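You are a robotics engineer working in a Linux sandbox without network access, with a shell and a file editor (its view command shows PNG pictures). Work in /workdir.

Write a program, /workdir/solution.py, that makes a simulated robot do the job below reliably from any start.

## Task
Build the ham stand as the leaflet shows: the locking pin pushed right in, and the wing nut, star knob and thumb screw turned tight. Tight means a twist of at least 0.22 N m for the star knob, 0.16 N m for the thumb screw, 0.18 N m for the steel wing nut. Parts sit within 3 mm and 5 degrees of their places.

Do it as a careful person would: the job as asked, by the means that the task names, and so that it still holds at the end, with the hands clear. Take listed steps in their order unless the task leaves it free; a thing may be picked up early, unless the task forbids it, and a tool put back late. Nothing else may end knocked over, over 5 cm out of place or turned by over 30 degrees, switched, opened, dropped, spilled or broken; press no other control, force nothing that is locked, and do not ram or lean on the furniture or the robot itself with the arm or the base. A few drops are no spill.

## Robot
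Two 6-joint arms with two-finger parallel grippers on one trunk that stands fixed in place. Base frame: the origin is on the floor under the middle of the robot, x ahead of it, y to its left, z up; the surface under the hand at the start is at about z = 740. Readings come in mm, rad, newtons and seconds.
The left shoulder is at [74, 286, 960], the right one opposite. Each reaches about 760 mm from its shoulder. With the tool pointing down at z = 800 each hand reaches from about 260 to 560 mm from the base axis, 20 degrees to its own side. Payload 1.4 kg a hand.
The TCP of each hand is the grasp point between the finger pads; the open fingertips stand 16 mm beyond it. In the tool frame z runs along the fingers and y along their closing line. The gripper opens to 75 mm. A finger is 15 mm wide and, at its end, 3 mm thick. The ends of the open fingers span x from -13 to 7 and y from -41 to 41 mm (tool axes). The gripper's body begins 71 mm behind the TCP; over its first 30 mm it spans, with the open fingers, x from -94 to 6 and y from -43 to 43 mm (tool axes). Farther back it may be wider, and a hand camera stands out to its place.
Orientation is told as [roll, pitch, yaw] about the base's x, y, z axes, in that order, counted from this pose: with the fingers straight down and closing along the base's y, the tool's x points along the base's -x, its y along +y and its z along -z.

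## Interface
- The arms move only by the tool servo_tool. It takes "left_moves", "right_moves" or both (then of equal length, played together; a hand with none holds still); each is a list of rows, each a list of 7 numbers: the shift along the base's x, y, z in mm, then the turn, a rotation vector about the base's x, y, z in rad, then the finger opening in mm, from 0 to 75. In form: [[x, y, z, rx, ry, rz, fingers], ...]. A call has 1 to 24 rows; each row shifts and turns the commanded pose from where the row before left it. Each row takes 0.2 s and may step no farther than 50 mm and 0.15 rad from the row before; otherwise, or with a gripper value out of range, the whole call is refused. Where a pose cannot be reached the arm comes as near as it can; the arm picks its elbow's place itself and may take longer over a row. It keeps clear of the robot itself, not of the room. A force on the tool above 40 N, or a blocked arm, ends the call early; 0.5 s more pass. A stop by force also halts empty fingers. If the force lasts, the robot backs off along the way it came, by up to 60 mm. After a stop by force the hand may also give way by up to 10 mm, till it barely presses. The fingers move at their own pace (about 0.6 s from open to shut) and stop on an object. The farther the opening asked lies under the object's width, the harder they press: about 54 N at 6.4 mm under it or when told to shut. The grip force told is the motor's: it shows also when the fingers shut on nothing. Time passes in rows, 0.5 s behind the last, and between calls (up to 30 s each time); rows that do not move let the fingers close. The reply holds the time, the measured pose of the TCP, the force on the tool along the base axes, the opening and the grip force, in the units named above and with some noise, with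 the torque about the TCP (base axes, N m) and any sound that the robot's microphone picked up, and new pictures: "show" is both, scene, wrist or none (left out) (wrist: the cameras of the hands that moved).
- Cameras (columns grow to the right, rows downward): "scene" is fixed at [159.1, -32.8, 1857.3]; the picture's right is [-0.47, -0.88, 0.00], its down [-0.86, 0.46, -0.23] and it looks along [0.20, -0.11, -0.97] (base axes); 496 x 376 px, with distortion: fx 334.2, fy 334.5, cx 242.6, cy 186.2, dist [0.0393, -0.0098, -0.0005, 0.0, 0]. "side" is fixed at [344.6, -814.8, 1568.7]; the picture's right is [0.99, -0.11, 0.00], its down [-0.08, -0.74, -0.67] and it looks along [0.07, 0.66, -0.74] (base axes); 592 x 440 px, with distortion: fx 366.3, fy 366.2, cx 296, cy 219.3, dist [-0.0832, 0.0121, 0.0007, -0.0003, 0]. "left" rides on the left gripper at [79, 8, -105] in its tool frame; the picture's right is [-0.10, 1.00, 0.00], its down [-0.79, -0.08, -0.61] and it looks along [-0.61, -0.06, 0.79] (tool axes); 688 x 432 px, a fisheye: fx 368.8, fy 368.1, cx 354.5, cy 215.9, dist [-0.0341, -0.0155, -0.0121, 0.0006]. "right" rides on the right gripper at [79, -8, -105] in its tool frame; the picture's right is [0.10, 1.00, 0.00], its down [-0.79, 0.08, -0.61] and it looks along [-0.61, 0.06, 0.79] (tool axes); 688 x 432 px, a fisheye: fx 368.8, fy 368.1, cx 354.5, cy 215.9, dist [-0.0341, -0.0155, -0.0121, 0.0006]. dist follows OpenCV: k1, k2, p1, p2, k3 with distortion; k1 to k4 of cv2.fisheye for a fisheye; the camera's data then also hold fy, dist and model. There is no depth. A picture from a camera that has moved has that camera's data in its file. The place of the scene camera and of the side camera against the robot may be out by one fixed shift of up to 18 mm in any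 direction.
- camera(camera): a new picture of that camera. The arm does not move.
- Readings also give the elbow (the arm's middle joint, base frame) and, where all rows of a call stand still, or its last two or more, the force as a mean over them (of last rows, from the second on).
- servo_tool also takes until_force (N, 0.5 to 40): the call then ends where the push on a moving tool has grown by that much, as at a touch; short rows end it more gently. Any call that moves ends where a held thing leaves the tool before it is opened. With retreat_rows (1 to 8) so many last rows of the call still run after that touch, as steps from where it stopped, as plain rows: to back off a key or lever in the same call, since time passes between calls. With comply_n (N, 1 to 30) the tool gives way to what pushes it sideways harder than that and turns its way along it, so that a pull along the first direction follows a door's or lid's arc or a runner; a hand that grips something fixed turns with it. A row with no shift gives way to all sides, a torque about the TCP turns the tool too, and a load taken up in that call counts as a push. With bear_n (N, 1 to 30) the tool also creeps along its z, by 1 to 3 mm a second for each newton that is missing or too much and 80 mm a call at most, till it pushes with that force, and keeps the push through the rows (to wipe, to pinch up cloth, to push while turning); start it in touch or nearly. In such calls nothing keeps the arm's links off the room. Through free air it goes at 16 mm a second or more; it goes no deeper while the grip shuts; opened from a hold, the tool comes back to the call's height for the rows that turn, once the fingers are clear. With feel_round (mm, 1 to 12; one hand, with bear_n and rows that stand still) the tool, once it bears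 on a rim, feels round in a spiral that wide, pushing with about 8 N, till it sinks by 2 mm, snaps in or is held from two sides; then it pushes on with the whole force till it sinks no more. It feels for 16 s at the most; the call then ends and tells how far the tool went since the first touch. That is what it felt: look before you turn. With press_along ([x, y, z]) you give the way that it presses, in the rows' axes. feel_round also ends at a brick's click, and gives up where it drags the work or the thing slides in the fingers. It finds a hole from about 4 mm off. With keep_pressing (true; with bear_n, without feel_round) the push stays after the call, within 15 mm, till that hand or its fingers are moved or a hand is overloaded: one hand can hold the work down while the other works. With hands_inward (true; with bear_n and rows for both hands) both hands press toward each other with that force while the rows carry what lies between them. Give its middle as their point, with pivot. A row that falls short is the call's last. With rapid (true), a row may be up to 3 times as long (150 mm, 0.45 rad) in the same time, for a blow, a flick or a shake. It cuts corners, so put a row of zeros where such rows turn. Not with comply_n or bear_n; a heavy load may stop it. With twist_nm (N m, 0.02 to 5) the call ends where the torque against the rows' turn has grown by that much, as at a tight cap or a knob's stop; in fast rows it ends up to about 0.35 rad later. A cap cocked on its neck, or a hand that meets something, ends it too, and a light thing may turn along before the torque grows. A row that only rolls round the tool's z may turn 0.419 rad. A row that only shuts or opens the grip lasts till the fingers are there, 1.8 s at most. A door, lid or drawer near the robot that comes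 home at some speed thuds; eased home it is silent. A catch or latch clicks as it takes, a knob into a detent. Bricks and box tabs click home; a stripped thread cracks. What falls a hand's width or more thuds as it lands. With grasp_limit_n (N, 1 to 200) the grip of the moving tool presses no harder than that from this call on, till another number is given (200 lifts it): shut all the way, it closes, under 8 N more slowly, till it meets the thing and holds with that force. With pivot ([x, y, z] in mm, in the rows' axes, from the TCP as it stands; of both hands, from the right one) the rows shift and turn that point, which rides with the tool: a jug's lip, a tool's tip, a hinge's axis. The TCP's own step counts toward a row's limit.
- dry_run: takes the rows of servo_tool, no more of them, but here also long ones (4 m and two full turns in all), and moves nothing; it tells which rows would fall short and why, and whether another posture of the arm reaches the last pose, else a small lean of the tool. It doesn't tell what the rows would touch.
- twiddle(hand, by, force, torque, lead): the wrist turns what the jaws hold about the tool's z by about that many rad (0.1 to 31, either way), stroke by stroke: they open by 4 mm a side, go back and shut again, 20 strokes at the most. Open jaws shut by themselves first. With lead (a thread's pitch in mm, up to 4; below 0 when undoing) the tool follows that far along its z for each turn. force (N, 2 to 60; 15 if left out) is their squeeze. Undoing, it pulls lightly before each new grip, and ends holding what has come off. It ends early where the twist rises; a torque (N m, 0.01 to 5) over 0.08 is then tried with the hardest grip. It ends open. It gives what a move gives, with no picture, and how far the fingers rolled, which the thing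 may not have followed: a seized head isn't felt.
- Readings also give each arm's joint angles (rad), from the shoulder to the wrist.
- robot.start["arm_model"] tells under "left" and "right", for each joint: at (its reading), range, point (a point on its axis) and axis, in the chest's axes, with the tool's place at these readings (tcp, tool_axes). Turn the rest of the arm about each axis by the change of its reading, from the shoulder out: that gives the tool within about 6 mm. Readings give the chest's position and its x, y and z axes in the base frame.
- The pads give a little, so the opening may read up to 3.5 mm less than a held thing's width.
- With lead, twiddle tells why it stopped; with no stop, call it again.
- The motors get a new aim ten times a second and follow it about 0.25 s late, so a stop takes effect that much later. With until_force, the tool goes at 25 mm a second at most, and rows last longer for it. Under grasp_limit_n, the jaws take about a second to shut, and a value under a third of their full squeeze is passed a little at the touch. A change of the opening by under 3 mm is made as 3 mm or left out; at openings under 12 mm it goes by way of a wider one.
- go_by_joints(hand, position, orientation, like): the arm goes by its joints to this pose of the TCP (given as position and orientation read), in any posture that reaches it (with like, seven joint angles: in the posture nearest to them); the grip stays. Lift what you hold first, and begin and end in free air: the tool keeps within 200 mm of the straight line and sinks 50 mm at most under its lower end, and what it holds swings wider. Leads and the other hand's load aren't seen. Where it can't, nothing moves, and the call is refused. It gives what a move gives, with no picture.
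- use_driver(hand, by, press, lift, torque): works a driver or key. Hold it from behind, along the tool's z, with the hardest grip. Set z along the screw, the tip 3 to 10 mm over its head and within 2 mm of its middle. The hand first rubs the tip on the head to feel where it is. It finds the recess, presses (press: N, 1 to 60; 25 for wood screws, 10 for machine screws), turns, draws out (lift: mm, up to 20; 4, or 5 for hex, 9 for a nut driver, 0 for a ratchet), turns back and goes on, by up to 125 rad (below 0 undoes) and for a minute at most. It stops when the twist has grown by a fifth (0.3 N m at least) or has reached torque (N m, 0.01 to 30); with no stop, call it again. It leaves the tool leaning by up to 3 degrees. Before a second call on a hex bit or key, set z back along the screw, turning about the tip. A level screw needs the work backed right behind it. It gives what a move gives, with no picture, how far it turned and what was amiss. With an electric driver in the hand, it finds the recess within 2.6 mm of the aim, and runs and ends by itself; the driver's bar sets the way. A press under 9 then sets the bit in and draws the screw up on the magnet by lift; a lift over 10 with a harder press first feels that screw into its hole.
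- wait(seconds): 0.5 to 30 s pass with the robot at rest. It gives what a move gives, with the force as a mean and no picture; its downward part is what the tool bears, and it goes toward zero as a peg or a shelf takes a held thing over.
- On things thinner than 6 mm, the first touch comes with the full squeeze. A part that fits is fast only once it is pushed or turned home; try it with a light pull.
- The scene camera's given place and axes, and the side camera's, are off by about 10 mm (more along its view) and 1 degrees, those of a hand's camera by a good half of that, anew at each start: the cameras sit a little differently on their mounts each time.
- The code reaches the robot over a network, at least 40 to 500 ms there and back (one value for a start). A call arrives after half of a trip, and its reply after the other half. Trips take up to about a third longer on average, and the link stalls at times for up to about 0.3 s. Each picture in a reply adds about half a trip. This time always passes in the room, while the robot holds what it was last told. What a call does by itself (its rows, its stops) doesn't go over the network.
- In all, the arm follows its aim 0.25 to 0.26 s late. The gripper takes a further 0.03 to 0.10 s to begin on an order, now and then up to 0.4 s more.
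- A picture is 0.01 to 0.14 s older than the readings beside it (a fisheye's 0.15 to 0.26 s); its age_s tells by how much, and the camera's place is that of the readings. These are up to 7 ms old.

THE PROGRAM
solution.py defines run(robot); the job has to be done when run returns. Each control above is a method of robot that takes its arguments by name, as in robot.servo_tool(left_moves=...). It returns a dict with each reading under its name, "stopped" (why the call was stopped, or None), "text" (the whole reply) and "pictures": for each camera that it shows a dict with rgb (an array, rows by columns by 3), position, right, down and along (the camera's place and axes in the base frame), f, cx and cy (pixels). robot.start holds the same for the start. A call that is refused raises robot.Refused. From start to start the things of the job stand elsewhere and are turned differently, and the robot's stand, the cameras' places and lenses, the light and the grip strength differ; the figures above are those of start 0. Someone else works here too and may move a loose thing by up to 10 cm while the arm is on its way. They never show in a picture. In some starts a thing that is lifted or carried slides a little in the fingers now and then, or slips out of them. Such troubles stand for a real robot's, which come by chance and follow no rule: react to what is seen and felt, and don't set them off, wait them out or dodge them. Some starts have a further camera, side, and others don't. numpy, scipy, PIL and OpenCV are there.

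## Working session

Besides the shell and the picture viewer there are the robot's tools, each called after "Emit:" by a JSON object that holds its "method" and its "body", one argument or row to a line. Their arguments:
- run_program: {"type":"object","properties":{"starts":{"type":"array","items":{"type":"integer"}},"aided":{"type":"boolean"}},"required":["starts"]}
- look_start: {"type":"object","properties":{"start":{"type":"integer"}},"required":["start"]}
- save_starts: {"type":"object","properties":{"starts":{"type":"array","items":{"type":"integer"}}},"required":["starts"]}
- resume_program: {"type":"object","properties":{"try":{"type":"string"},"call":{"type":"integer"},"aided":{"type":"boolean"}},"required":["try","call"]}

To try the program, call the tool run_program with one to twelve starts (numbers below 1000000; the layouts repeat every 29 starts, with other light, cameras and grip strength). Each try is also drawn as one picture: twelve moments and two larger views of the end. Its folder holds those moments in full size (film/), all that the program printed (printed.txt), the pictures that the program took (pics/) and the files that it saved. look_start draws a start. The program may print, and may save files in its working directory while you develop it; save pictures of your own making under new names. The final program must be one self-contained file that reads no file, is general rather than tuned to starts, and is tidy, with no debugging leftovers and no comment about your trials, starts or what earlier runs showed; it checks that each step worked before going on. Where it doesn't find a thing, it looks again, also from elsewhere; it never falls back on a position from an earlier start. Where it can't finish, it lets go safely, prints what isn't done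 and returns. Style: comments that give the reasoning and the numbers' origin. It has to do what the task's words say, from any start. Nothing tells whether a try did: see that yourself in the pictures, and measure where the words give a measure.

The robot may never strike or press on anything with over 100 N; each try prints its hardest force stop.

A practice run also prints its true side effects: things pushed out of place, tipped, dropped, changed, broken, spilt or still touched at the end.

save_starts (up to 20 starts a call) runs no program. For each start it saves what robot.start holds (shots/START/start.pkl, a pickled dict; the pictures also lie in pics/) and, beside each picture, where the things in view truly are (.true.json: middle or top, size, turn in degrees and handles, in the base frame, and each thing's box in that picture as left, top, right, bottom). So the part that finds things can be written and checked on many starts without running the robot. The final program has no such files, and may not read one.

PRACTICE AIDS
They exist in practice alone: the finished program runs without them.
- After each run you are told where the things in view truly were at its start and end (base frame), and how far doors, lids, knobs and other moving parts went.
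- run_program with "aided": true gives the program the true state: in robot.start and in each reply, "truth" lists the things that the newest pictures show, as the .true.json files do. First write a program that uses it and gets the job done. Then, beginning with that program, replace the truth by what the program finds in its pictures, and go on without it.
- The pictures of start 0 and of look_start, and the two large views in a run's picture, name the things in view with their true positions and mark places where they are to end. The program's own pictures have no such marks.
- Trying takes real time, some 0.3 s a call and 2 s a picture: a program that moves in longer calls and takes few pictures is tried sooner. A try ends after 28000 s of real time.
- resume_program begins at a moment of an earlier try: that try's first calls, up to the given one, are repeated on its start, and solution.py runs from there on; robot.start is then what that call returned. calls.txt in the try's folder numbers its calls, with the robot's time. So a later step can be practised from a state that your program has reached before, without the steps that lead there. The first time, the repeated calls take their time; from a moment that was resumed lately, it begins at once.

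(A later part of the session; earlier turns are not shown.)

```bash
cd /workdir; cat src/a_geometry.py src/b_parts.py
```

```text
import contextlib
import functools
import itertools

import cv2
import numpy as np
from scipy.linalg import block_diag
from scipy.spatial import ConvexHull
from scipy.spatial.distance import cdist
from scipy.spatial.transform import Rotation


class Trouble(Exception):
    """A step did not work."""


# ------------------------------------------------------------------ geometry
# Lengths are in mm, angles in rad. A pose is a 4 x 4 matrix; a twist is a
# shift followed by a rotation vector.

DEG = np.pi / 180
X, Y, Z = np.eye(3)


def rot(vector):
    """Rotation matrix of a rotation vector."""
    return cv2.Rodrigues(np.asarray(vector, float))[0]


def rotvec(matrix):
    return Rotation.from_matrix(matrix[:3, :3]).as_rotvec()


def pose(place=(0, 0, 0), turn=None):
    out = np.eye(4)
    out[:3, 3] = place
    if turn is not None:
        out[:3, :3] = turn if np.ndim(turn) == 2 else rot(turn)
    return out


def yawed(angle, place=(0, 0, 0)):
    return pose(place, angle * Z)


def inv(a):
    return np.linalg.inv(a)


def apply(a, points):
    """Moves points by a pose, or by each of a stack of poses."""
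    shift = a[..., :3, 3] if a.ndim == 2 else a[..., None, :3, 3]
    return np.asarray(points, float) @ np.swapaxes(a[..., :3, :3], -1, -2) + shift


def from_twist(twist):
    return pose(twist[:3], twist[3:])


def to_twist(a):
    return np.r_[a[:3, 3], rotvec(a)]


def adjoint(a):
    """Carries a small twist from the frame a into the frame that a is given in."""
    out = np.kron(np.eye(2), a[:3, :3])
    out[:3, 3:] = np.cross(a[:3, 3], a[:3, :3].T).T
    return out


def shifted(a, shift):
    """The pose moved along the base's axes."""
    return pose(shift) @ a


def turned(a, point, vector):
    """The pose turned about a point, both given in the base frame."""
    return pose(point, vector) @ pose(-np.asarray(point, float)) @ a


def between(a, b, share):
    """Straight line for the place, even turn for the axes."""
    turn = rot(share * rotvec(b[:3, :3] @ a[:3, :3].T))
    return pose(a[:3, 3] + share * (b[:3, 3] - a[:3, 3]), turn @ a[:3, :3])


def apart(a, b):
    """Distance and angle between two poses."""
    return norm(a[:3, 3] - b[:3, 3]), norm(rotvec(a[:3, :3].T @ b[:3, :3]))


def norm(vector):
    return float(np.linalg.norm(vector))


def unit(vector):
    return vector / (np.linalg.norm(vector, axis=-1, keepdims=True) + 1e-12)


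def wrap(angle, period=2 * np.pi):
    return (angle + period / 2) % period - period / 2


def heading(vector):
    return float(np.arctan2(vector[1], vector[0]))


class Solid:
    """A convex body, the hull of some points, less convex holes.

    A smooth one shows only its silhouette.
    """

    def __init__(self, points, holes=(), smooth=False):
        self.points, self.holes, self.smooth = np.asarray(points, float), holes, smooth
        hull = ConvexHull(self.points)
        first = np.unique(hull.equations.round(4) + 0.0, axis=0, return_index=True)[1]
        self.planes = hull.equations[first]
        self.edges = []
        for i, (corners, neighbours) in enumerate(zip(hull.simplices, hull.neighbors)):
            for k, j in enumerate(neighbours):
                n1, n2 = hull.equations[i, :3], hull.equations[j, :3]
                if i < j and n1 @ n2 < 0.9999:
                    self.edges.append((*np.delete(corners, k), n1, n2))

    def span(self, eye, rays, grow):
        """Where the rays eye + t * ray enter and leave the hull."""
        height = self.planes[:, :3] @ eye + self.planes[:, 3] - grow
        rate = rays @ self.planes[:, :3].T + 1e-12
        t = -height / rate
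        return (np.where(rate < 0, t, 0).max(axis=1).clip(0),
                np.where(rate > 0, t, 1).min(axis=1).clip(max=1))

    def hides(self, eye, rays, grow):
        enter, leave = self.span(eye, rays, grow)
        hit = enter < leave
        for hole in self.holes:
            index = np.flatnonzero(hit)
            a, b = hole.span(eye, rays[index], 0.1)
            hit[index[(a <= enter[index]) & (b >= leave[index])]] = False
        return hit

    def distance(self, points):
        """A lower bound of the distance to the hull; negative inside."""
        return (points @ self.planes[:, :3].T + self.planes[:, 3]).max(axis=-1)

    def gap(self, points):
        """The same, but a point in a hole is outside."""
        return np.max([self.distance(points)] + [-hole.distance(points) for hole in self.holes], axis=0)


class Model:
    """Solids in one frame, with points spread along their edges."""

    def __init__(self, solids, step=2.0):
        self.solids = solids
        rows = []
        for solid in solids:
            for body in (solid, *solid.holes):
                for i, j, n1, n2 in body.edges:
                    a, b = body.points[i], body.points[j]
                    crease = n1 @ n2 < np.cos(35 * DEG) and not solid.smooth
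                    if crease or body is solid:
                        count = max(1, round(norm(b - a) / step))
                        for share in (np.arange(count) + 0.5) / count:
                            rows.append([*(a + share * (b - a)), *unit(b - a), *n1, *n2,
                                         crease, body is not solid, norm(b - a) / count])
        rows = np.array(rows).reshape(-1, 15)
        self.points, self.tangents, self.n1, self.n2 = np.split(rows[:, :12], 4, axis=1)
        self.crease, self.of_hole, self.length = rows[:, 12] > 0, rows[:, 13] > 0, rows[:, 14]
        # Where two solids meet flush, one face of the edge is buried and no edge shows.
        def buried(direction):
            return self.distance(self.points + 0.2 * direction) < 0
        across = unit(self.n1 - self.n2)
        self.seam = (buried(across) | buried(-across)) & ~buried(self.n1 + self.n2) & ~self.of_hole
        corners = np.vstack([solid.points for solid in solids])
        self.corners = corners[ConvexHull(corners).vertices]
        self.middle = (corners.min(axis=0) + corners.max(axis=0)) / 2
        self.radius = np.linalg.norm(corners - self.middle, axis=1).max()

    def hides(self, eye, points, grow=-0.15):
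        hidden = np.zeros(len(points), bool)
        rays = points - eye
        # Only rays that pass through the bounding sphere can be blocked.
        t = (rays @ (self.middle - eye) / (rays ** 2).sum(axis=1)).clip(0, 1)
        near = np.linalg.norm(eye + t[:, None] * rays - self.middle, axis=1) < self.radius + 3
        for solid in self.solids:
            index = np.flatnonzero(near & ~hidden)
            if len(index):
                hidden[index] = solid.hides(eye, rays[index], grow)
        return hidden

    def outline(self, eye):
        """Indices of the edge points that show as an edge from the eye."""
        sight = eye - self.points
        front1, front2 = (self.n1 * sight).sum(axis=1) > 0, (self.n2 * sight).sum(axis=1) > 0
        index = np.flatnonzero((self.of_hole | (front1 != front2) | (self.crease & front1)) & ~self.seam)
        return index[~self.hides(eye, self.points[index])]

    def distance(self, points):
        return np.min([solid.distance(points) for solid in self.solids], axis=0)

    def gap(self, points):
        return np.min([solid.gap(points) for solid in self.solids], axis=0)


class Group:
    """Models that move as one, each given with its pose."""

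    def __init__(self, parts):
        self.parts = parts
        self.points = np.vstack([apply(where, model.points) for model, where in parts])
        self.tangents = np.vstack([model.tangents @ where[:3, :3].T for model, where in parts])
        self.length = np.concatenate([model.length for model, _ in parts])

    def outline(self, eye):
        shown, first = [], 0
        for model, where in self.parts:
            index = first + model.outline(apply(inv(where), eye))
            for other, back in ((other, inv(there)) for other, there in self.parts if other is not model):
                index = index[~other.hides(apply(back, eye), apply(back, self.points[index]), -0.3)]
            shown.append(index)
            first += len(model.points)
        return np.concatenate(shown)


def box(x, y, z):
    return np.array(list(itertools.product(x, y, z)), float)


def rounded(corners, radius):
    """Points of a box, given by its corners, with rounded edges."""
    ways = unit(box((0, 1), (0, 1), (0, 1))[1:])
    return np.vstack([corner + np.sign(corner - corners.mean(axis=0)) * radius * (ways - 1) for corner in corners])


def both(half):
    return -half, half


def lathe(profile, centre=(0, 0), sides=24):
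    """Points of a round body along z, from (radius, z) pairs."""
    angles = np.arange(sides) * 2 * np.pi / sides
    return np.array([[centre[0] + r * np.cos(a), centre[1] + r * np.sin(a), z]
                     for r, z in profile for a in angles])


def along_x(points):
    """Lays a body that was built along z along x."""
    return points[:, [2, 0, 1]]


def along_y(points):
    """Lays a body that was built along z along y."""
    return points[:, [0, 2, 1]]


def plate(outline, y):
    """A flat piece from its (x, z) outline and its span in y."""
    return np.array([[x, side, z] for x, z in outline for side in y], float)


# ------------------------------------------------------------------ the parts
# All sizes were measured on close pictures of the parts, to about 0.3 mm.

TABLE = 740.0
HALF_TURN = yawed(np.pi)
UPRIGHT = np.eye(4)


class Kind:
    """What is known of a part before it is seen.

    rests: the ways it can lie on the table, the last shaky of them too shaky to put it down so;
    perches: the ways it stands in the holder.
    same: turns that leave it as it is; alike: turns that change it little.
    pinches: (middle, closing line, width) of the places to take it by.
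    """

    def __init__(self, name, colour, solids, step, rests=(UPRIGHT,), shaky=0, perches=(),
                 same=(), alike=(), pinches=()):
        self.name, self.colour, self.model = name, colour, Model(solids, step)
        self.same, self.alike, self.pinches = [np.eye(4), *same], [np.eye(4), *alike], pinches
        self.rests = [shifted(rest, Z * (TABLE - apply(rest, self.model.corners)[:, 2].min())) for rest in rests]
        self.stands = [rest @ turn for rest in self.rests[:len(rests) - shaky] for turn in self.same
                       if abs(apply(rest @ turn, self.model.corners)[:, 2].min() - TABLE) < 0.1]
        self.perches = [pose(Z * (TABLE + height)) for height in perches]
        cells = np.unique((self.model.points / 5).round(), axis=0, return_index=True)[1]
        self.skin = self.model.points[cells]


def lying(axis, degrees=90):
    return pose(turn=axis * degrees * DEG)


def mirrored(outline):
    return [(-x, z) for x, z in outline]


def bore(radius, z, centre=(0, 0)):
    return lathe([(radius, z[0]), (radius, z[1])], centre, 16)


def make_board():
    """Origin on the table under its middle, x toward the socket."""
    tray = Solid(box((-25, 95.3), both(46.1), (23.8, 24)))  # only its rim shows
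    cross = [Solid(along_y(bore(4.6, (15.3 * side, 34.8 * side), (150, 44.5)))) for side in (-1, 1)]
    mortise = Solid(box((134.7, 165.3), both(15.3), (24, 64)))
    return Kind("board", "wood", [
        Solid(box(both(200), both(80), (6, 24)), [tray]),
        Solid(box((115.2, 184.8), both(34.8), (24, 64)), [mortise, *cross]),
        Solid(lathe([(4, 24), (4, 32), (3, 33)], (-150, 0), 16)),
        Solid(lathe([(3.2, 24), (3.2, 40.5), (1.7, 42)], (-68, 0), 16)),
    ], 3.0, rests=[], perches=[0], alike=[HALF_TURN])


def make_rest():
    """Origin under the peg hole, x along the tail."""
    solids = [Solid(box((-30, 100), both(20), (0, 3)), [Solid(bore(4.1, (0, 3))), Solid(bore(3.2, (0, 3), (82, 0)))])]
    wing = np.array([(-30, 20, 15), (22.2, 20, 15), (-22, 58.2, 48.2), (14, 58.2, 48.2)])
    for side in (-1, 1):
        solids.append(Solid(box((-30, 51.5), (17 * side, 20 * side), (3, 15.8))))
        solids.append(Solid(np.vstack([wing, wing + (0, -2.1, 2.1)]) * (1, side, 1)))
        solids.append(Solid(lathe([(2.3, 3), (2.3, 17), (0.3, 23)], (18 * side, 0), 10), smooth=True))
    pinches = [((x, 0, 9), Y, 40) for x in (34, 44)]
    pinches += [((-2, 44 * side, 37.3), unit(np.array([0, -33.2 * side, 38.2])), 3) for side in (-1, 1)]
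    return Kind("spiked rest", "steel", solids, 2.0, pinches=pinches)


def make_nut():
    """Origin under the hub, wings along x."""
    wing = [(5, 1.3), (11.3, 4), (18, 12.3), (17.2, 18.8), (13.7, 21), (10.3, 20.3), (5, 9.7)]
    return Kind("wing nut", "steel", [
        Solid(lathe([(6.8, 0), (6.6, 10)], sides=20), [Solid(bore(3, (0, 10)))]),
        Solid(plate(wing, both(1.7))), Solid(plate(mirrored(wing), both(1.7))),
    ], 1.0, rests=[lying(X), UPRIGHT], same=[HALF_TURN],
        pinches=[((0, 0, 15), X, 36), ((-13, 0, 15), Y, 3.4), ((13, 0, 15), Y, 3.4)])


def make_upright():
    """Origin under its foot, the cross hole along y."""
    return Kind("upright", "wood", [
        Solid(np.vstack([box(both(13), both(13), (0,)), box(both(15), both(15), (4, 150))]),
              [Solid(along_y(bore(4.5, both(15), (0, 20.3))))]),
        Solid(np.vstack([box(both(9), both(9), (150, 165.5)), box(both(7), both(7), (169,))])),
        Solid(lathe([(3.5, 169), (3.5, 184), (2.5, 185)], sides=16)),
    ], 2.0, rests=[UPRIGHT, lying(X), lying(Y)], same=[HALF_TURN], alike=[yawed(90 * DEG)],
        pinches=[((0, 0, z), axis, 30) for z in (135, 100, 65) for axis in (X, Y)])


def make_pin():
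    """Origin where the shaft leaves the head, the shaft along y."""
    return Kind("locking pin", "wood", [
        Solid(rounded(box(both(10.6), (-25.7, 0), both(10.6)), 2.5), smooth=True),
        Solid(along_y(lathe([(3.7, 0), (3.7, 58.8), (2.2, 60.3)], sides=16)), smooth=True),
    ], 1.5, same=[lying(Y, angle) for angle in (90, 180, 270)],
        pinches=[((0, y, 0), axis, 21.6) for axis in (X, Z) for y in (-13, -19)]
        + [((0, y, 0), rot(roll * DEG * Y) @ X, 7.6) for y in (10, 20) for roll in (-36, -24, 0, 24, 36)])


def make_arm():
    """Origin under the big hole, the small one toward -x."""
    holes = [Solid(box(both(9.1), both(9.1), (0, 20))), Solid(box((-86.1, -73.9), both(6.1), (0, 20)))]
    return Kind("wooden arm", "wood", [Solid(box((-105, 25), both(20), (0, 20)), holes)], 2.0,
                same=[pose((0, 0, 20), np.pi * X)], alike=[yawed(np.pi, (-80, 0, 0))],
                pinches=[((x, 0, 10), Y, 40) for x in (-20, -45, -90)] + [((x, 0, 10), Z, 20) for x in (-40, -95)])


def make_knob():
    """Origin under the hub. Its lobes are rounded, so only their silhouette counts; the pads hold it best by two lobes' tips."""
    lobe = np.array([[r * np.cos(a * DEG), side * r * np.sin(a * DEG), 0]
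                     for r, a in ((20.3, 4), (19.3, 12), (16.7, 32)) for side in (-1, 1)] + [[-3, 0, 0]])
    lobe = np.vstack([lobe + 9.5 * Z, lobe + 19.8 * Z, 0.75 * lobe + 23 * Z])
    turns = [yawed(angle * DEG) for angle in range(0, 360, 60)]
    solids = [Solid(lathe([(14.3, 0), (14.3, 9.5)]), smooth=True)]
    solids += [Solid(apply(turn, lobe), smooth=True) for turn in turns]
    return Kind("star knob", "dark", solids, 1.5, same=turns[1:], alike=[yawed(30 * DEG)],
                pinches=[((0, 0, 14), turn[:3, 0], 37.6) for turn in turns[:3]])


def make_ring():
    """Origin on top of the square peg, the ring's axis along x."""
    def hoop(radius):
        return along_x(lathe([(radius, -11), (radius, 11)], (0, 42), 48))
    band = [((0, 33.7 * np.sin(a), 42 + 33.7 * np.cos(a)), X, 22) for a in np.array([0, 50, -50, 90, -90]) * DEG]
    return Kind("hoof ring", "steel", [
        Solid(hoop(35.5), [Solid(hoop(32))]),
        Solid(box(both(11), both(9.4), (74, 86)), [Solid(bore(3.8, (76, 86)))]),
        Solid(box(both(11), both(11), (0, 8.3))),
        Solid(box(both(6), both(6), (-19, 0))),
    ], 2.0, rests=[lying(Y)], perches=[45], same=[HALF_TURN], pinches=[*band, ((0, 0, 81), Y, 18.8)])


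def make_screw():
    """Origin at the tip, the paddle along x."""
    paddle = [(8.4, 44), (17, 52), (17, 60.7), (15.5, 63.3), (12, 65)]
    return Kind("thumb screw", "steel", [
        Solid(lathe([(2.9, 0), (3.65, 1), (3.65, 38)], sides=16)),
        Solid(lathe([(8.1, 38), (8.1, 44)], sides=20)),
        Solid(plate(paddle + mirrored(paddle), both(2.2))),
    ], 1.2, rests=[lying(X), UPRIGHT], shaky=1, perches=[7], same=[HALF_TURN],
        pinches=[((0, 0, 56), X, 34), ((0, 0, 56), Y, 4.4), ((0, 0, 29), X, 7.3), ((0, 0, 18), X, 7.3)])


def make_holder():
    holes = [Solid(box((-81, -49), both(16), (5, 45))), Solid(bore(4.4, (7, 45), (70, 0)))]
    return Kind("holder", "wood", [Solid(box(both(95), both(40), (0, 45)), holes)], 3.0, alike=[HALF_TURN])


def make_leaflet():
    """Origin under the middle of its lower edge; it leans back along y. Made 12 mm too big, as it is only kept clear of."""
    foot, top = box(both(222), (-12, 205), (0, 8)), box(both(222), (180, 205), (275,))
    return Kind("leaflet", "steel", [Solid(np.vstack([foot, top]))], 8.0)


BOARD, REST, NUT, POST, PIN = make_board(), make_rest(), make_nut(), make_upright(), make_pin()
ARM, KNOB, RING, SCREW = make_arm(), make_knob(), make_ring(), make_screw()
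HOLDER, LEAFLET = make_holder(), make_leaflet()

# ------------------------------------------------------------------ the hand
# A finger, measured on its silhouette: at each z of the tool its back edge
# and its thickness. Its front edge is straight, at x = 7, and its inner face
# draws back by 3 mm from tip to root.

FINGER_Z = np.array([16, 4.4, -10.2, -52.2])
FINGER_BACK = np.array([-3.4, -16.7, -29, -63.6])
FINGER_THICK = np.array([2.5, 4.4, 6.4, 21.5])


def finger_faces(z):
    """y of the inner and the outer face of a shut finger."""
    inner = 3.07 * (16 - z) / 70 - 0.15
    return inner, inner + np.interp(-z, -FINGER_Z, FINGER_THICK)


@functools.lru_cache(maxsize=None)
def fingers(opening):
    solids = []
    for side in (-1, 1):
        levels = [box((back, 6.9), side * (opening / 2 + np.array(finger_faces(z))), (z,))
                  for z, back in zip(FINGER_Z, FINGER_BACK)]
        solids += [Solid(np.vstack(levels[:3]), smooth=True), Solid(np.vstack(levels[2:]), smooth=True)]
    return Model(solids)


PALM = Model([Solid(box((-94, 9), both(66), (-100, -50)))], 50)


@functools.lru_cache(maxsize=None)
def hand_body(opening):
    """The hand as an obstacle to the other one: fingers, their roots, palm and motors, camera."""
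    return Model([*fingers(opening).solids, Solid(box((-97, 9), both(max(opening / 2 + 26, 46)), (-100, -48))),
                  Solid(lathe([(34, -100), (34, -200)], (-44, 0), 8)), Solid(box((-15, 103), both(25), (-130, -96)))], 50)


@functools.lru_cache(maxsize=None)
def hand_balls(opening):
    """Balls (x, y, z, radius) that cover the hand, finest at the fingertips."""
    balls = []
    for z in (16, 12, 8, 3, -3, -10, -20, -30, -41):
        back = np.interp(-z, -FINGER_Z, FINGER_BACK)
        for x in np.linspace(back, 7, int((7 - back) / (5 if z > -12 else 12)) + 2):
            balls += [(x, side * (opening / 2 + y), z, 0) for y in finger_faces(z) for side in (-1, 1)]
    balls += [(x, side * (opening / 2 + y), -57, 8)                    # the fingers' roots
              for x in np.linspace(-87, 0, 7) for y in (10, 17) for side in (-1, 1)]
    balls += [(x, y, -80, 17) for x in (-78, -55, -33, -10) for y in (-28, 0, 28)]
    balls += [(-44, 0, z, 32) for z in (-115, -145)]                   # the motors
    balls += [(x, 0, -121, 7) for x in (0, 20, 40, 60)]                # the camera's rod
    balls += [(86, y, -113, 17) for y in (-8, 8)]                      # the camera
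    balls = np.array(balls)
    # The hand's turn is less sure than its place, so the balls grow toward the wrist.
    balls[:, 3] += 0.03 * (16 - balls[:, 2])
    return balls
```

```bash
cd /workdir; cat src/c_vision.py src/d_belief.py
```

```text
# ------------------------------------------------------------------ pictures

class View:
    """A hand camera's picture with its fisheye lens. The camera's frame is right, down, along."""

    def __init__(self, picture):
        self.rgb = np.asarray(picture["rgb"])
        self.size = np.array(self.rgb.shape[1::-1])
        self.focal = np.array([picture["f"], picture["fy"]])
        self.centre = np.array([picture["cx"], picture["cy"]])
        self.dist = np.asarray(picture["dist"], float)
        axes = np.column_stack([picture[name] for name in ("right", "down", "along")])
        self.told = pose(picture["position"], Rotation.from_matrix(axes).as_matrix())
        # In logarithms a shadow shifts the first channel only, and a colour
        # cast adds a constant; the 12 keeps the grain of dark parts small.
        r, g, b = np.moveaxis(np.log(self.rgb.astype(np.float32) + 12), 2, 0)
        self.channels = cv2.GaussianBlur(np.dstack([(r + g + b) / 3, r - g, g - b]), (0, 0), 0.6)

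    def project(self, points):
        x, y, z = np.moveaxis(points, -1, 0)
        k, radius = self.dist, np.hypot(x, y) + 1e-9
        angle = np.arctan2(radius, z)
        a2 = np.minimum(angle, 1.15) ** 2
        scale = angle * (1 + a2 * (k[0] + a2 * (k[1] + a2 * (k[2] + a2 * k[3])))) / radius
        return np.stack([x * scale, y * scale], axis=-1) * self.focal + self.centre

    def inside(self, pixels, margin=4):
        # The lens's circle ends about 355 px from the middle.
        return (((pixels > margin) & (pixels < self.size - 1 - margin)).all(axis=-1)
                & (np.linalg.norm(pixels - self.centre, axis=-1) < 345))


def sample(image, pixels):
    pixels = pixels.astype(np.float32)
    return cv2.remap(image, pixels[..., 0], pixels[..., 1], cv2.INTER_LINEAR,
                     borderMode=cv2.BORDER_REPLICATE)


class Edges:
    """A model's visible edges in one view, and the picture's contrast across them."""

    STEP = 0.5  # px between samples across an edge

    def __init__(self, view, model, seen, others, reach):
        eye = inv(seen)[:3, 3]
        index = model.outline(eye)
        points = apply(seen, model.points[index])
        keep = view.inside(view.project(points))
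        for other, other_seen, grow in others:
            back = inv(other_seen)
            keep[keep] = ~other.hides(back[:3, 3], apply(back, points[keep]), grow)
        self.index, points = index[keep], points[keep]
        self.view, self.points = view, model.points[self.index]
        self.pixels = view.project(points)
        along = view.project(points + 0.1 * model.tangents[self.index] @ seen[:3, :3].T) - self.pixels
        # A point stands for as many pixels of edge as it covers, up to the
        # 5 px over which its contrast is averaged.
        self.weight = np.minimum(10 * np.linalg.norm(along, axis=1) * model.length[self.index], 5) / 5
        along = unit(along)
        self.normals = along @ [[0, 1], [-1, 0]]
        self.offsets = np.arange(-reach - 2, reach + 2.1, self.STEP)
        self.contrast = np.zeros((len(points), len(self.offsets)), np.float32)
        if len(points):
            line = self.pixels[:, None] + self.offsets[:, None] * self.normals[:, None]
            colour = sum(sample(view.channels, line + s * along[:, None]) for s in (-2, -1, 0, 1, 2)) / 5
            step = (colour[:, 4:] - colour[:, :-4]) * np.float32([1, 2.5, 1.5])
            self.contrast[:, 2:-2] = np.linalg.norm(step, axis=2)

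    def shift(self, seen):
        """How far each point moves across its edge when the model is seen at this pose."""
        return ((self.view.project(apply(seen, self.points)) - self.pixels) * self.normals).sum(axis=1)


def peaks(contrast, offsets):
    """Offsets and strengths (0 to 1) of the contrast's maxima along each line."""
    a, b, c = contrast[:, :-2], contrast[:, 1:-1], contrast[:, 2:]
    top = (b > a) & (b >= c)
    place = offsets[1:-1] + Edges.STEP * 0.5 * (a - c) / np.minimum(a - 2 * b + c, -1e-6) * top
    # Grain and wood figure give steps of about 0.05; true edges mostly over 0.15.
    return place, np.where(top, b ** 2 / (b ** 2 + 0.12 ** 2), 0)


def search(slopes, place, strength, weight, mean, reach, rng):
    """The state, in units of its prior, that lays the most points on edges."""
    grid = np.arange(-reach, reach + 0.1, 0.5)
    hits = np.zeros((len(place), len(grid)), np.float32)
    rows, columns = np.nonzero(strength)
    cells = np.round((place[rows, columns] + reach) * 2).astype(int).clip(0, len(grid) - 1)
    hits[rows, cells] = strength[rows, columns]
    hits[:, [0, -1]] = 0
    some = rng.permutation(len(place))[:250]
    hits, slopes, weight = hits[some], slopes[some], weight[some] * len(place) / len(some)
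    states, spread = mean[None], 1.0
    for width in np.geomspace(max(reach / 8, 1), 0.8, 5):
        field = hits
        for k in range(1, int(4 * width) + 1):
            near = cv2.dilate(hits, np.ones((1, 2 * k + 1), np.uint8))
            field = np.maximum(field, near * np.float32(np.exp(-0.5 * (k / 2 / width) ** 2)))
        steps = rng.standard_normal((800, len(mean))) * spread
        if len(states) > 1:
            # Stay within a few widths in the picture, but roam where the picture says little.
            values, axes = np.linalg.eigh(slopes.T @ slopes / len(slopes))
            steps = steps * np.minimum(1, 1.2 * width / spread / np.sqrt(values.clip(1e-9))) @ axes.T
        states = np.vstack([states, states[rng.integers(len(states), size=len(steps))] + steps])
        cells = (np.float32(2 * states) @ np.float32(slopes.T) + (2 * reach + 0.5)).clip(0, len(grid) - 1).astype(np.int32)
        score = field.ravel()[cells + np.arange(len(slopes), dtype=np.int32) * len(grid)] @ weight - 1.0 * ((states - mean) ** 2).sum(axis=1)
        states, spread = states[np.argsort(-score)[:25]], spread * 0.7
    return states[0]


class Fit:
    """Fits a model's pose in one view to the edges, starting from a guess.

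    prior is the covariance of the guess, as a twist in the model's frame;
    others lists what may hide the model, as (model, pose in the camera, margin).
    """

    def __init__(self, view, model, guess, prior, others):
        root = np.linalg.cholesky(prior)
        state, rng = np.zeros(6), np.random.default_rng(0)
        self.twist, self.covariance, self.seen = np.zeros(6), prior, guess
        self.count = self.score = self.support = self.evidence = self.surprise = 0.0
        # The search reaches three times as far as the guess is unsure.
        edges = Edges(view, model, guess, others, 0)
        if edges.weight.sum() < 3:
            return
        spread = 10 * np.percentile(np.linalg.norm([edges.shift(guess @ from_twist(0.1 * axis)) for axis in root.T], axis=0), 75)
        reaches = [reach for reach in (min(round(3 * spread), 45), 10) if 6 < reach <= 3 * spread + 1]
        for stage, reach in enumerate(reaches + [5, 4]):
            edges = Edges(view, model, guess @ from_twist(root @ state), others, reach)
            if edges.weight.sum() < 3:
                return
            slopes = np.column_stack([100 * edges.shift(guess @ from_twist(root @ (state + 0.01 * axis)))
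                                      for axis in np.eye(6)])
            place, strength = peaks(edges.contrast, edges.offsets)
            step = np.zeros(6)
            if stage < max(len(reaches), 1) and spread > 1:
                step = search(slopes, place, strength, edges.weight, -state, reach, rng)
            for width in (1.5, 1.2, 1.0, 0.8, 0.7, 0.6, 0.6, 0.6):
                miss = place - (slopes @ step)[:, None]
                chance = strength * np.exp(-0.5 * (miss / width) ** 2)
                total = chance.sum(axis=1)
                miss = (chance * miss).sum(axis=1) / (total + 1e-9)
                # Neighbouring points share their errors, so each counts as 1 px of noise.
                trust = edges.weight * total ** 2 / (total + 0.1) / np.maximum(total, 0.5)
                information = slopes.T @ (slopes * trust[:, None]) + np.eye(6)
                step = step + np.linalg.solve(information, slopes.T @ (trust * miss) - state - step)
            state = state + step
        self.twist, self.covariance = root @ state, root @ np.linalg.inv(information) @ root.T
        self.seen, self.surprise = guess @ from_twist(self.twist), float(state @ state)
        self.count, self.score = float(edges.weight.sum()), float(edges.weight @ chance.max(axis=1))
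        self.support = self.score / self.count
        # A wrong pose still finds edges under about a third of its points.
        self.evidence = self.score - 0.35 * self.count - 0.5 * self.surprise


# ------------------------------------------------------------------ what is believed
# The arms' errors, the cameras' mounts and the poses of all things share one
# Kalman filter, so that a picture of one thing also corrects the rest.

class Belief:
    def __init__(self):
        self.covariance, self.members = np.zeros((0, 0)), []

    def join(self, member, sigma):
        start = len(self.covariance)
        self.covariance = block_diag(self.covariance, np.diag(np.square(sigma)))
        self.members.append(member)
        return slice(start, len(self.covariance))

    def predict(self, slopes):
        return slopes @ self.covariance @ slopes.T

    def learn(self, slopes, prior, mean, covariance):
        """A quantity that depends on the state went from (0, prior) to (mean, covariance)."""
        gain = np.linalg.solve(prior, slopes @ self.covariance).T
        self.covariance -= gain @ (prior - covariance) @ gain.T
        self.covariance = (self.covariance + self.covariance.T) / 2
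        for member in self.members:
            member.correct((gain @ mean)[member.slot])

    def fade(self, slot, keep, noise):
        """Scales some errors by keep and adds noise (a covariance) to them."""
        self.covariance[slot] *= np.reshape(keep, (-1, 1))
        self.covariance[:, slot] *= keep
        self.covariance[slot, slot] += noise


class Frame:
    """An uncertain pose, given in its parent's frame (None: the base frame)."""

    def __init__(self, belief, parent, local, sigma):
        self.belief, self.parent, self.local = belief, parent, local
        self.slot = belief.join(self, sigma)

    @property
    def pose(self):
        return self.parent.pose @ self.local if self.parent else self.local

    def slopes(self):
        """How the state's errors move this frame, as a twist in its own axes."""
        out = np.zeros((6, len(self.belief.covariance)))
        out[:, self.slot] = np.eye(6)
        return out + adjoint(inv(self.local)) @ self.parent.slopes() if self.parent else out

    def slopes_in(self, other):
        return self.slopes() - adjoint(inv(self.pose) @ other.pose) @ other.slopes()

    def correct(self, step):
        self.local = self.local @ from_twist(step)

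    def blur(self, sigma, about=None, keep=1.0):
        """Makes the pose less sure, by a spread that is given in the frame about."""
        root = np.diag(sigma) if about is None else adjoint(inv(self.pose) @ about) * sigma
        self.belief.fade(self.slot, keep, root @ root.T)

    def put(self, parent, where, sigma, about=None):
        """Forgets the old pose; where is given in the base frame."""
        self.parent, self.local = parent, inv(parent.pose) @ where if parent else where
        self.blur(sigma, about, keep=0.0)


class Thing(Frame):
    def __init__(self, table, kind):
        super().__init__(table.belief, table, np.eye(4), np.ones(6))
        self.table, self.kind, self.model = table, kind, kind.model

    @property
    def middle(self):
        return apply(self.pose, self.model.middle)

    @property
    def doubt(self):
        """By how many mm it may be off on its parent."""
        lever = np.diag([1, 1, 1] + [self.model.radius] * 3) @ adjoint(pose(-self.model.middle))
        return np.sqrt(np.trace(lever @ self.belief.covariance[self.slot, self.slot] @ lever.T))

    def nudge(self, scale=1.0):
        """Allows for what may befall it: to slide and swing between the pads, to slide on the table, to rock on its host."""
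        size, middle = self.model.radius, pose(self.middle)
        if self.parent is self.table:
            shift = 3 + size / 50
            self.blur(scale * np.array([shift, shift, 0.5, 0.5 / size, 0.5 / size, shift / size]), middle)
        elif isinstance(self.parent, Thing):
            self.blur(scale * np.array([1, 1, 1, 0.03, 0.03, max(0.03, 2 / size)]))
        else:
            self.blur(scale * np.array([4, 0.15, 4, 0.02, 0.2, 0.02]), self.parent.pose @ pose(8 * Z))

    def lay(self, where, shift, turn):
        """It lies on the table, so its height is known; a small thing may lie askew, a big one can't."""
        tilt = min(40 / self.model.radius ** 2, 0.06)
        self.put(self.table, where, [shift, shift, 0.5, tilt, tilt, turn], pose(apply(where, self.model.middle)))
```

```bash
cd /workdir; cat src/e_arm.py
```

```text
# ------------------------------------------------------------------ the arms
# Link lengths and joint ranges are those of robot.start["arm_model"]. The
# third of the seven joint readings never moves and is left out.

LOWER = np.array([-2.583, -1.535, 0.035, -1.535, 0.035, -2.059])
UPPER = np.array([3.019, 2.059, 3.054, 1.535, 3.106, 2.059])
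TOOL_DOWN = np.diag([-1.0, 1.0, -1.0])
UPPER_ARM, FOREARM, FOREARM_BEND = 264.0, np.hypot(245, 60), np.arctan2(60, 245)
WRIST_DROP, WRIST_IN_TOOL = 74.0, np.array([-44, 0, -166.3])
OPEN = 75.0


def about_axis(axis, angle):
    return Rotation.from_rotvec(np.reshape(angle, (-1, 1)) * axis).as_matrix().reshape(*np.shape(angle), 3, 3)


def forward(side, joints):
    """Tool poses, and the shoulder, elbow, two wrist points and wrist motor, for any stack of joint angles."""
    q1, q2, q3, q4, q5, q6 = np.moveaxis(joints, -1, 0)
    yaw, fore, hand = -side * q1, q2 + q3 - np.pi / 2 - FOREARM_BEND, q2 + q3 + q4 - np.pi
    out = np.cumsum([20 + 0 * q1, UPPER_ARM * np.sin(q2), FOREARM * np.cos(fore),
                     -WRIST_DROP * np.sin(hand), 72 * np.cos(hand)], axis=0)
    up = np.cumsum([960 + 0 * q1, UPPER_ARM * np.cos(q2), -FOREARM * np.sin(fore),
                    -WRIST_DROP * np.cos(hand), -72 * np.sin(hand)], axis=0)
    points = np.moveaxis(np.stack([60 + out * np.cos(yaw), 300 * side + out * np.sin(yaw), up], axis=-1), 0, -2)
    tools = np.zeros((*np.shape(q1), 4, 4))
    tools[..., :3, :3] = (about_axis(Z, yaw) @ about_axis(Y, hand) @ about_axis(X, side * (q5 - np.pi / 2))
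                          @ about_axis(Z, side * q6) @ TOOL_DOWN)
    tools[..., :3, 3] = points[..., 3, :] - tools[..., :3, :3] @ WRIST_IN_TOOL
    tools[..., 3, 3] = 1
    return tools, points


def inverse(side, tools):
    """Joint angles for any stack of tool poses, and their room to the nearest limit (below 0: out of reach)."""
    wrist = tools[..., :3, 3] + tools[..., :3, :3] @ WRIST_IN_TOOL - (60, 300 * side, 960)
    yaw = np.arctan2(wrist[..., 1], wrist[..., 0])
    cos, sin = np.cos(yaw)[..., None], np.sin(yaw)[..., None]
    x, y, z = np.moveaxis(tools[..., :3, :3] @ TOOL_DOWN, -2, 0)
    x, y = cos * x + sin * y, cos * y - sin * x
    hand = np.arctan2(x[..., 2], z[..., 2])
    out = np.hypot(wrist[..., 0], wrist[..., 1]) - 20 + WRIST_DROP * np.sin(hand)
    up = wrist[..., 2] + WRIST_DROP * np.cos(hand)
    fold = (out ** 2 + up ** 2 - UPPER_ARM ** 2 - FOREARM ** 2) / (2 * UPPER_ARM * FOREARM)
    elbow = np.arccos(fold.clip(-1, 1))
    q2 = np.arctan2(out, up) - np.arctan2(FOREARM * np.sin(elbow), UPPER_ARM + FOREARM * np.cos(elbow))
    q3 = elbow + FOREARM_BEND
    joints = np.stack([-side * yaw, q2, q3, wrap(hand + np.pi - q2 - q3),
                       np.pi / 2 - side * np.arcsin(y[..., 2].clip(-1, 1)),
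                       side * np.arctan2(y[..., 0], y[..., 1])], axis=-1)
    # A nearly straight elbow, a wrist folded by 80 degrees and a wrist over the shoulder count as limits too.
    return joints, np.min([np.minimum(joints - LOWER, UPPER - joints).min(axis=-1), 2 * (0.95 - fold),
                           1.4 - abs(joints[..., 4] - np.pi / 2), wrist[..., 0] / 200 - 0.1], axis=0)


def jacobian(side, joints):
    """The tool's twist in its own axes for a turn of each joint."""
    tools = forward(side, joints + np.vstack([np.zeros(6), 1e-5 * np.eye(6)]))[0]
    change = inv(tools[0]) @ tools[1:] / 1e-5
    return np.vstack([change[:, :3, 3].T, change[:, 2, 1], change[:, 0, 2], change[:, 1, 0]])


def gravity(side, joints):
    """Torque of the arm's weight on each joint in N m, from rough link masses."""
    tools, points = forward(side, joints + np.vstack([np.zeros(6), 1e-5 * np.eye(6)]))
    energy = points[..., 2] @ [0, 1.25, 0.7, 0.6, 0] + 0.7 * apply(tools, [(-40, 0, -90)])[:, 0, 2]
    return -9.81e-3 * (energy[1:] - energy[0]) / 1e-5


def tool_pose(place, yaw=0.0, pitch=0.0):
    """The fingers point down, then lean forward by pitch; then all turns about the vertical."""
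    return pose(place, rot(yaw * Z) @ rot(-pitch * Y) @ TOOL_DOWN)


class Friction:
    """How far each motor trails its command: an offset from load and drift, and friction either way.

    A small Kalman filter per joint learns the offset and the friction's scale.
    """

    # From slow test moves, in rad: the lag at no load and per N m, and its scatter from move to move.
    IDLE = np.array([6.5, 4, 4, 11, 11, 11]) / 1000
    PER_LOAD = np.array([0, 2.3, 2.8, 6, 12, 0]) / 1000
    SCATTER = np.array([2, 1.8, 2.8, 3.3, 2.2, 2]) / 1000

    def __init__(self, side):
        self.side = side
        self.state, self.doubt = np.tile([0.0, 1.0], (6, 1)), np.tile(np.diag([0.005, 0.2]) ** 2, (6, 1, 1))

    def slopes(self, motors, way):
        return np.column_stack([np.ones(6), way * (self.IDLE + self.PER_LOAD * abs(gravity(self.side, motors)))])

    def lag(self, motors, way=np.zeros(6)):
        """How far the command must lead motors that go this way (-1, 1; 0 leaves them at ease)."""
        return (self.slopes(motors, way) * self.state).sum(axis=1)

    def blur(self, amount):
        self.doubt += (self.SCATTER[:, None, None] * np.diag([1, 0]) + np.diag([0, 0.005])) ** 2 * amount

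    def learn(self, motors, way, lag):
        slopes = self.slopes(motors, way)
        spread = np.einsum("jab,jb->ja", self.doubt, slopes)
        gain = spread * (abs(way) / ((slopes * spread).sum(axis=1) + self.SCATTER ** 2))[:, None]
        self.state += gain * (lag - self.lag(motors, way)).clip(-0.03, 0.03)[:, None]
        self.doubt -= gain[:, :, None] * spread[:, None]


class Arm:
    """One arm, steered by the true angles of its links.

    A link stands off its motor by a zero error, by the gear's play and by
    sag; these are learnt from pictures. A motor stands off its command by
    friction; that is learnt from the readings.
    """

    # Half the play in rad, from slow test moves.
    PLAY = np.array([3.1, 1.5, 0.5, 2.2, 5.2, 8.5]) / 1000
    # N m per rad, from pressing on the table.
    STIFFNESS = np.array([80, 80, 80, 10, 10, 10])
    # What the model leaves unexplained; it changes as a joint moves.
    WOBBLE = np.array([1.5, 1.5, 2, 3, 4, 4]) / 1000

    def __init__(self, robot, belief, name):
        self.robot, self.belief, self.name = robot, belief, name
        self.side = side = 1 if name == "left" else -1
        self.errors = np.concatenate([np.zeros(6), self.PLAY, np.zeros(12)])
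        self.slot = belief.join(self, np.concatenate([
            [0.03] * 6, 0.4 * self.PLAY + 0.0005, [1e-6, 0.001, 0.002, 0.01, 0.01, 1e-6], self.WOBBLE]))
        # The camera's place as told; its true mount is off by some mm, most along its view.
        along = unit(np.array([-0.6094, -0.0599 * side, 0.7906]))
        down = unit(np.cross(along, [-0.0978 * side, 0.9952, 0]))
        self.told_mount = pose((79, 7.85 * side, -104.85), np.column_stack([np.cross(down, along), down, along]))
        self.camera = Frame(belief, self, self.told_mount, [3.5, 3.5, 7, 0.008, 0.008, 0.008])
        self.slack = np.zeros(6)        # where each link is within its play, -1 to 1
        self.friction = Friction(side)
        self.held, self.grip, self.order = None, None, OPEN
        self.motors = self.read_motors(robot.start)
        self.read(robot.start)
        self.anchor()

    # -- where it is

    def read_motors(self, reply):
        axes = Rotation.from_euler("xyz", reply[self.name + "_orientation"]).as_matrix() @ TOOL_DOWN
        by_pose = inverse(self.side, pose(reply[self.name + "_position"], axes))[0]
        # Both kinds of reading carry some 0.5 mrad of noise.
        return (by_pose + np.delete(reply[self.name + "_joint angles"], 2)) / 2

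    def read(self, reply):
        self.opening, self.squeeze = reply[self.name + "_opening"], reply[self.name + "_gripper_force"]
        self.force = np.array(reply[self.name + "_ft_force"])
        self.track(self.read_motors(reply))

    def track(self, motors):
        """Takes up a move of the motors: the play first, then the links follow."""
        step, self.motors = motors - self.motors, motors
        self.slack = (self.slack - step / self.errors[6:12].clip(0.0005)).clip(-1, 1)
        keep = np.exp(-abs(step) / 0.4 - np.minimum(abs(step) / 0.03, 0.2))
        self.shake(keep, np.sqrt(1 - keep ** 2))

    def shake(self, keep=0, spread=1):
        """Keeps a share of the wobble and adds some that is new."""
        self.belief.fade(slice(self.slot.stop - 6, self.slot.stop), keep, np.diag((spread * self.WOBBLE) ** 2))
        self.errors[-6:] *= keep

    def features(self, motors, slack):
        return np.hstack([np.eye(6), np.diag(slack), np.diag(gravity(self.side, motors)), np.eye(6)])

    @property
    def joints(self):
        return self.motors + self.features(self.motors, self.slack) @ self.errors

    @property
    def pose(self):
        return forward(self.side, self.joints)[0]

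    def slopes(self):
        out = np.zeros((6, len(self.belief.covariance)))
        out[:, self.slot] = jacobian(self.side, self.joints) @ self.features(self.motors, self.slack)
        return out

    def correct(self, step):
        self.errors += step

    def solve(self, tools):
        """Link angles for tool poses, and the room that they leave the motors."""
        joints, room = inverse(self.side, tools)
        motors = joints - self.errors[:6]
        return joints, np.minimum(room, np.minimum(motors - LOWER, UPPER - motors).min(axis=-1))

    # -- moving it

    def anchor(self):
        """Rows only add to the command, which is unknown at the start and after a stop. A move by joints sets it outright."""
        self.command, tool = self.motors, forward(self.side, self.motors)[0]
        angles = Rotation.from_matrix(tool[:3, :3] @ TOOL_DOWN).as_euler("xyz")
        try:
            self.read(self.robot.go_by_joints(hand=self.name, position=tool[:3, 3].tolist(), orientation=angles.tolist(),
                                              like=np.insert(self.motors, 2, 0).tolist()))
        except self.robot.Refused:
            note('anchor refused')
            self.friction.blur(50)

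    def send(self, commands, opening=None, **options):
        """Plays motor commands, a row each unless the step is too long. Returns why it stopped, if it did."""
        self.order = self.order if opening is None else opening
        steps = [self.command]
        for command in commands:
            command = command.clip(LOWER + 0.003, UPPER - 0.003)
            distance, angle = apart(*forward(self.side, np.array([steps[-1], command]))[0])
            count = int(max(distance / 42, angle / 0.125, abs(command - steps[-1]).max() / 0.125)) + 1
            steps += list(np.linspace(steps[-1], command, count + 1)[1:])
        for first in range(0, len(steps) - 1, 24):
            part = np.array(steps[first:first + 25])
            tools = forward(self.side, part)[0]
            rows = [[*(b[:3, 3] - a[:3, 3]), *rotvec(b[:3, :3] @ a[:3, :3].T), self.order]
                    for a, b in zip(tools, tools[1:])]
            reply = self.robot.servo_tool(**{self.name + "_moves": np.array(rows).tolist()}, **options)
            stopped = reply["stopped"] or next((name for name in reply if "out of reach" in name), None)
            if not stopped:
                for command in part[1:-1]:  # the way the motors took decides where the play lies
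                    low, high = (command - self.friction.lag(command, way) for way in (1, -1))
                    if ((self.motors < low - 0.02) | (self.motors > high + 0.02)).any():
                        self.track(self.motors.clip(low - 0.02, high + 0.02))
            self.read(reply)
            self.command, self.reply = part[-1], reply
            if stopped:
                self.read(self.robot.wait(seconds=0.5))
                self.anchor()
                return stopped
        return None

    def commands(self, path):
        """Motor commands that take the links through these angles, and the way each motor goes last."""
        out, way, here = [], np.zeros(6), self.joints
        motors, slack = self.motors, self.slack
        for joints in path:
            moving = abs(joints - here) > 0.0003
            turn = np.where(moving, np.sign(joints - here), way)
            slack = np.where(moving, -turn, slack)
            if (turn != way).any() and not out:  # take up the friction first, so that all joints start together
                out.append(motors + self.friction.lag(motors, turn))
            way, here = turn, np.where(moving, joints, here)
            motors = np.where(moving, joints - self.features(motors, slack) @ self.errors, motors)
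            motors = np.where(moving, joints - self.features(motors, slack) @ self.errors, motors)
            out.append(motors + self.friction.lag(motors, way))
        return out, way, motors

    def levers(self, point):
        """How a point of the tool moves, along the base's axes, for a turn of each joint."""
        return self.pose[:3, :3] @ (adjoint(pose(-np.asarray(point, float))) @ jacobian(self.side, self.joints))[:3]

    def strain(self, force, point=(0, 0, 16)):
        """How far the command must lead the motors for a point of the tool to press with a force."""
        return force @ self.levers(point) / 1000 / self.STIFFNESS

    def follow(self, path, opening=None, free=True, lead=0.0, **options):
        """Moves along link angles. In free air the lag that remains is friction, and is learnt."""
        start = self.motors
        commands, way, _ = self.commands(path)
        commands = [command + lead for command in commands]
        stopped = self.send(commands + commands[-1:], opening, **options)
        self.friction.blur(0.15 + 8 * norm(self.motors - start))
        if free and not stopped:
            crept = np.sign(self.motors - start) * (abs(self.motors - start) > 0.004)
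            self.friction.learn(self.motors, np.where(way == 0, crept, way), self.command - self.motors)
        return stopped

    def relax(self, opening=None, rows=1, **options):
        """Sets the command where the motors are, so that they neither press nor creep."""
        return self.send([self.motors + self.friction.lag(self.motors)] * rows, opening, **options)

    def clasp(self, opening, **options):
        """Works the fingers with the arm at rest."""
        self.send([self.command] * 2, opening, **options)

    def through(self, tools):
        """Link angles through some tool poses, which must all be in reach."""
        joints, room = self.solve(np.array(tools))
        if room.min() < min(-0.01, self.solve(self.pose)[1] - 0.01):
            raise Trouble(f"the {self.name} arm does not reach")
        return joints

    def line(self, goal, step=8.0):
        """Link angles along the straight line to a tool pose."""
        start = self.pose
        distance, angle = apart(start, goal)
        count = int(max(distance / step, angle * 150 / step)) + 1
        return self.through([between(start, goal, k / count) for k in range(1, count + 1)])

    def settle(self, goal, within=0.7, point=(0, 0, 0), loose=None):
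        """Brings a point of the tool within so many mm of its place at a pose near by; along loose it may miss thrice that.

        Each joint that moves stops a little at random, so only as few of them move as it takes.
        """
        weights = np.diag([1, 1, 1, 35, 35, 35.0])
        if loose is not None:
            loose = goal[:3, :3].T @ loose
            weights[:3, :3] -= 2 / 3 * np.outer(loose, loose)
        weights = weights @ adjoint(pose(-np.asarray(point, float)))
        subsets = np.array(list(itertools.product((0, 1), repeat=6))[1:])
        for _ in range(8):
            miss = weights @ to_twist(inv(self.pose) @ goal)
            if norm(miss) < within:
                break
            slopes = weights @ jacobian(self.side, self.joints)
            steps = np.linalg.pinv(slopes * subsets[:, None]) @ miss
            scatter = (slopes ** 2).sum(axis=0) * Friction.SCATTER ** 2
            left = ((steps @ slopes.T - miss) ** 2).sum(axis=1) + subsets @ scatter
            path = np.linspace(self.joints, self.joints + steps[left.argmin()], int(norm(miss) / 8) + 2)[1:]
            if left.min() > 0.75 * miss @ miss or self.follow(path):
                break

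    def wiggle(self, goal, way, radius, point):
        """Goes slowly to a pose while a point of the tool circles about the way, so that what meets a rim slips into its hole.

        Shoulder and elbow take no part in the circles: going to and fro under their load, they would sink.
        """
        start, shares = self.pose, np.linspace(0, 1, 23)[1:]
        radii = radius * np.minimum(1, np.minimum(4 * shares, 8 * (1 - shares)))
        circles = about_axis(way, 18 * shares + np.random.uniform(0, 2 * np.pi)) @ unit(np.cross(way, (1, 2, 3))) * radii[:, None]
        slopes = (np.eye(3) - np.outer(way, way)) @ self.levers(point) * (0.5, 0, 0, 1, 1, 1)
        turns = circles @ np.linalg.solve(slopes @ slopes.T + 30 ** 2 * np.eye(3), slopes) * (0.5, 0, 0, 1, 1, 1)
        self.follow(self.through([between(start, goal, share) for share in shares]) + turns, free=False)

    def look(self):
        self.relax(rows=2, show="wrist")  # the picture is up to 0.26 s older than the readings
        return View(self.reply["pictures"][self.name])
```

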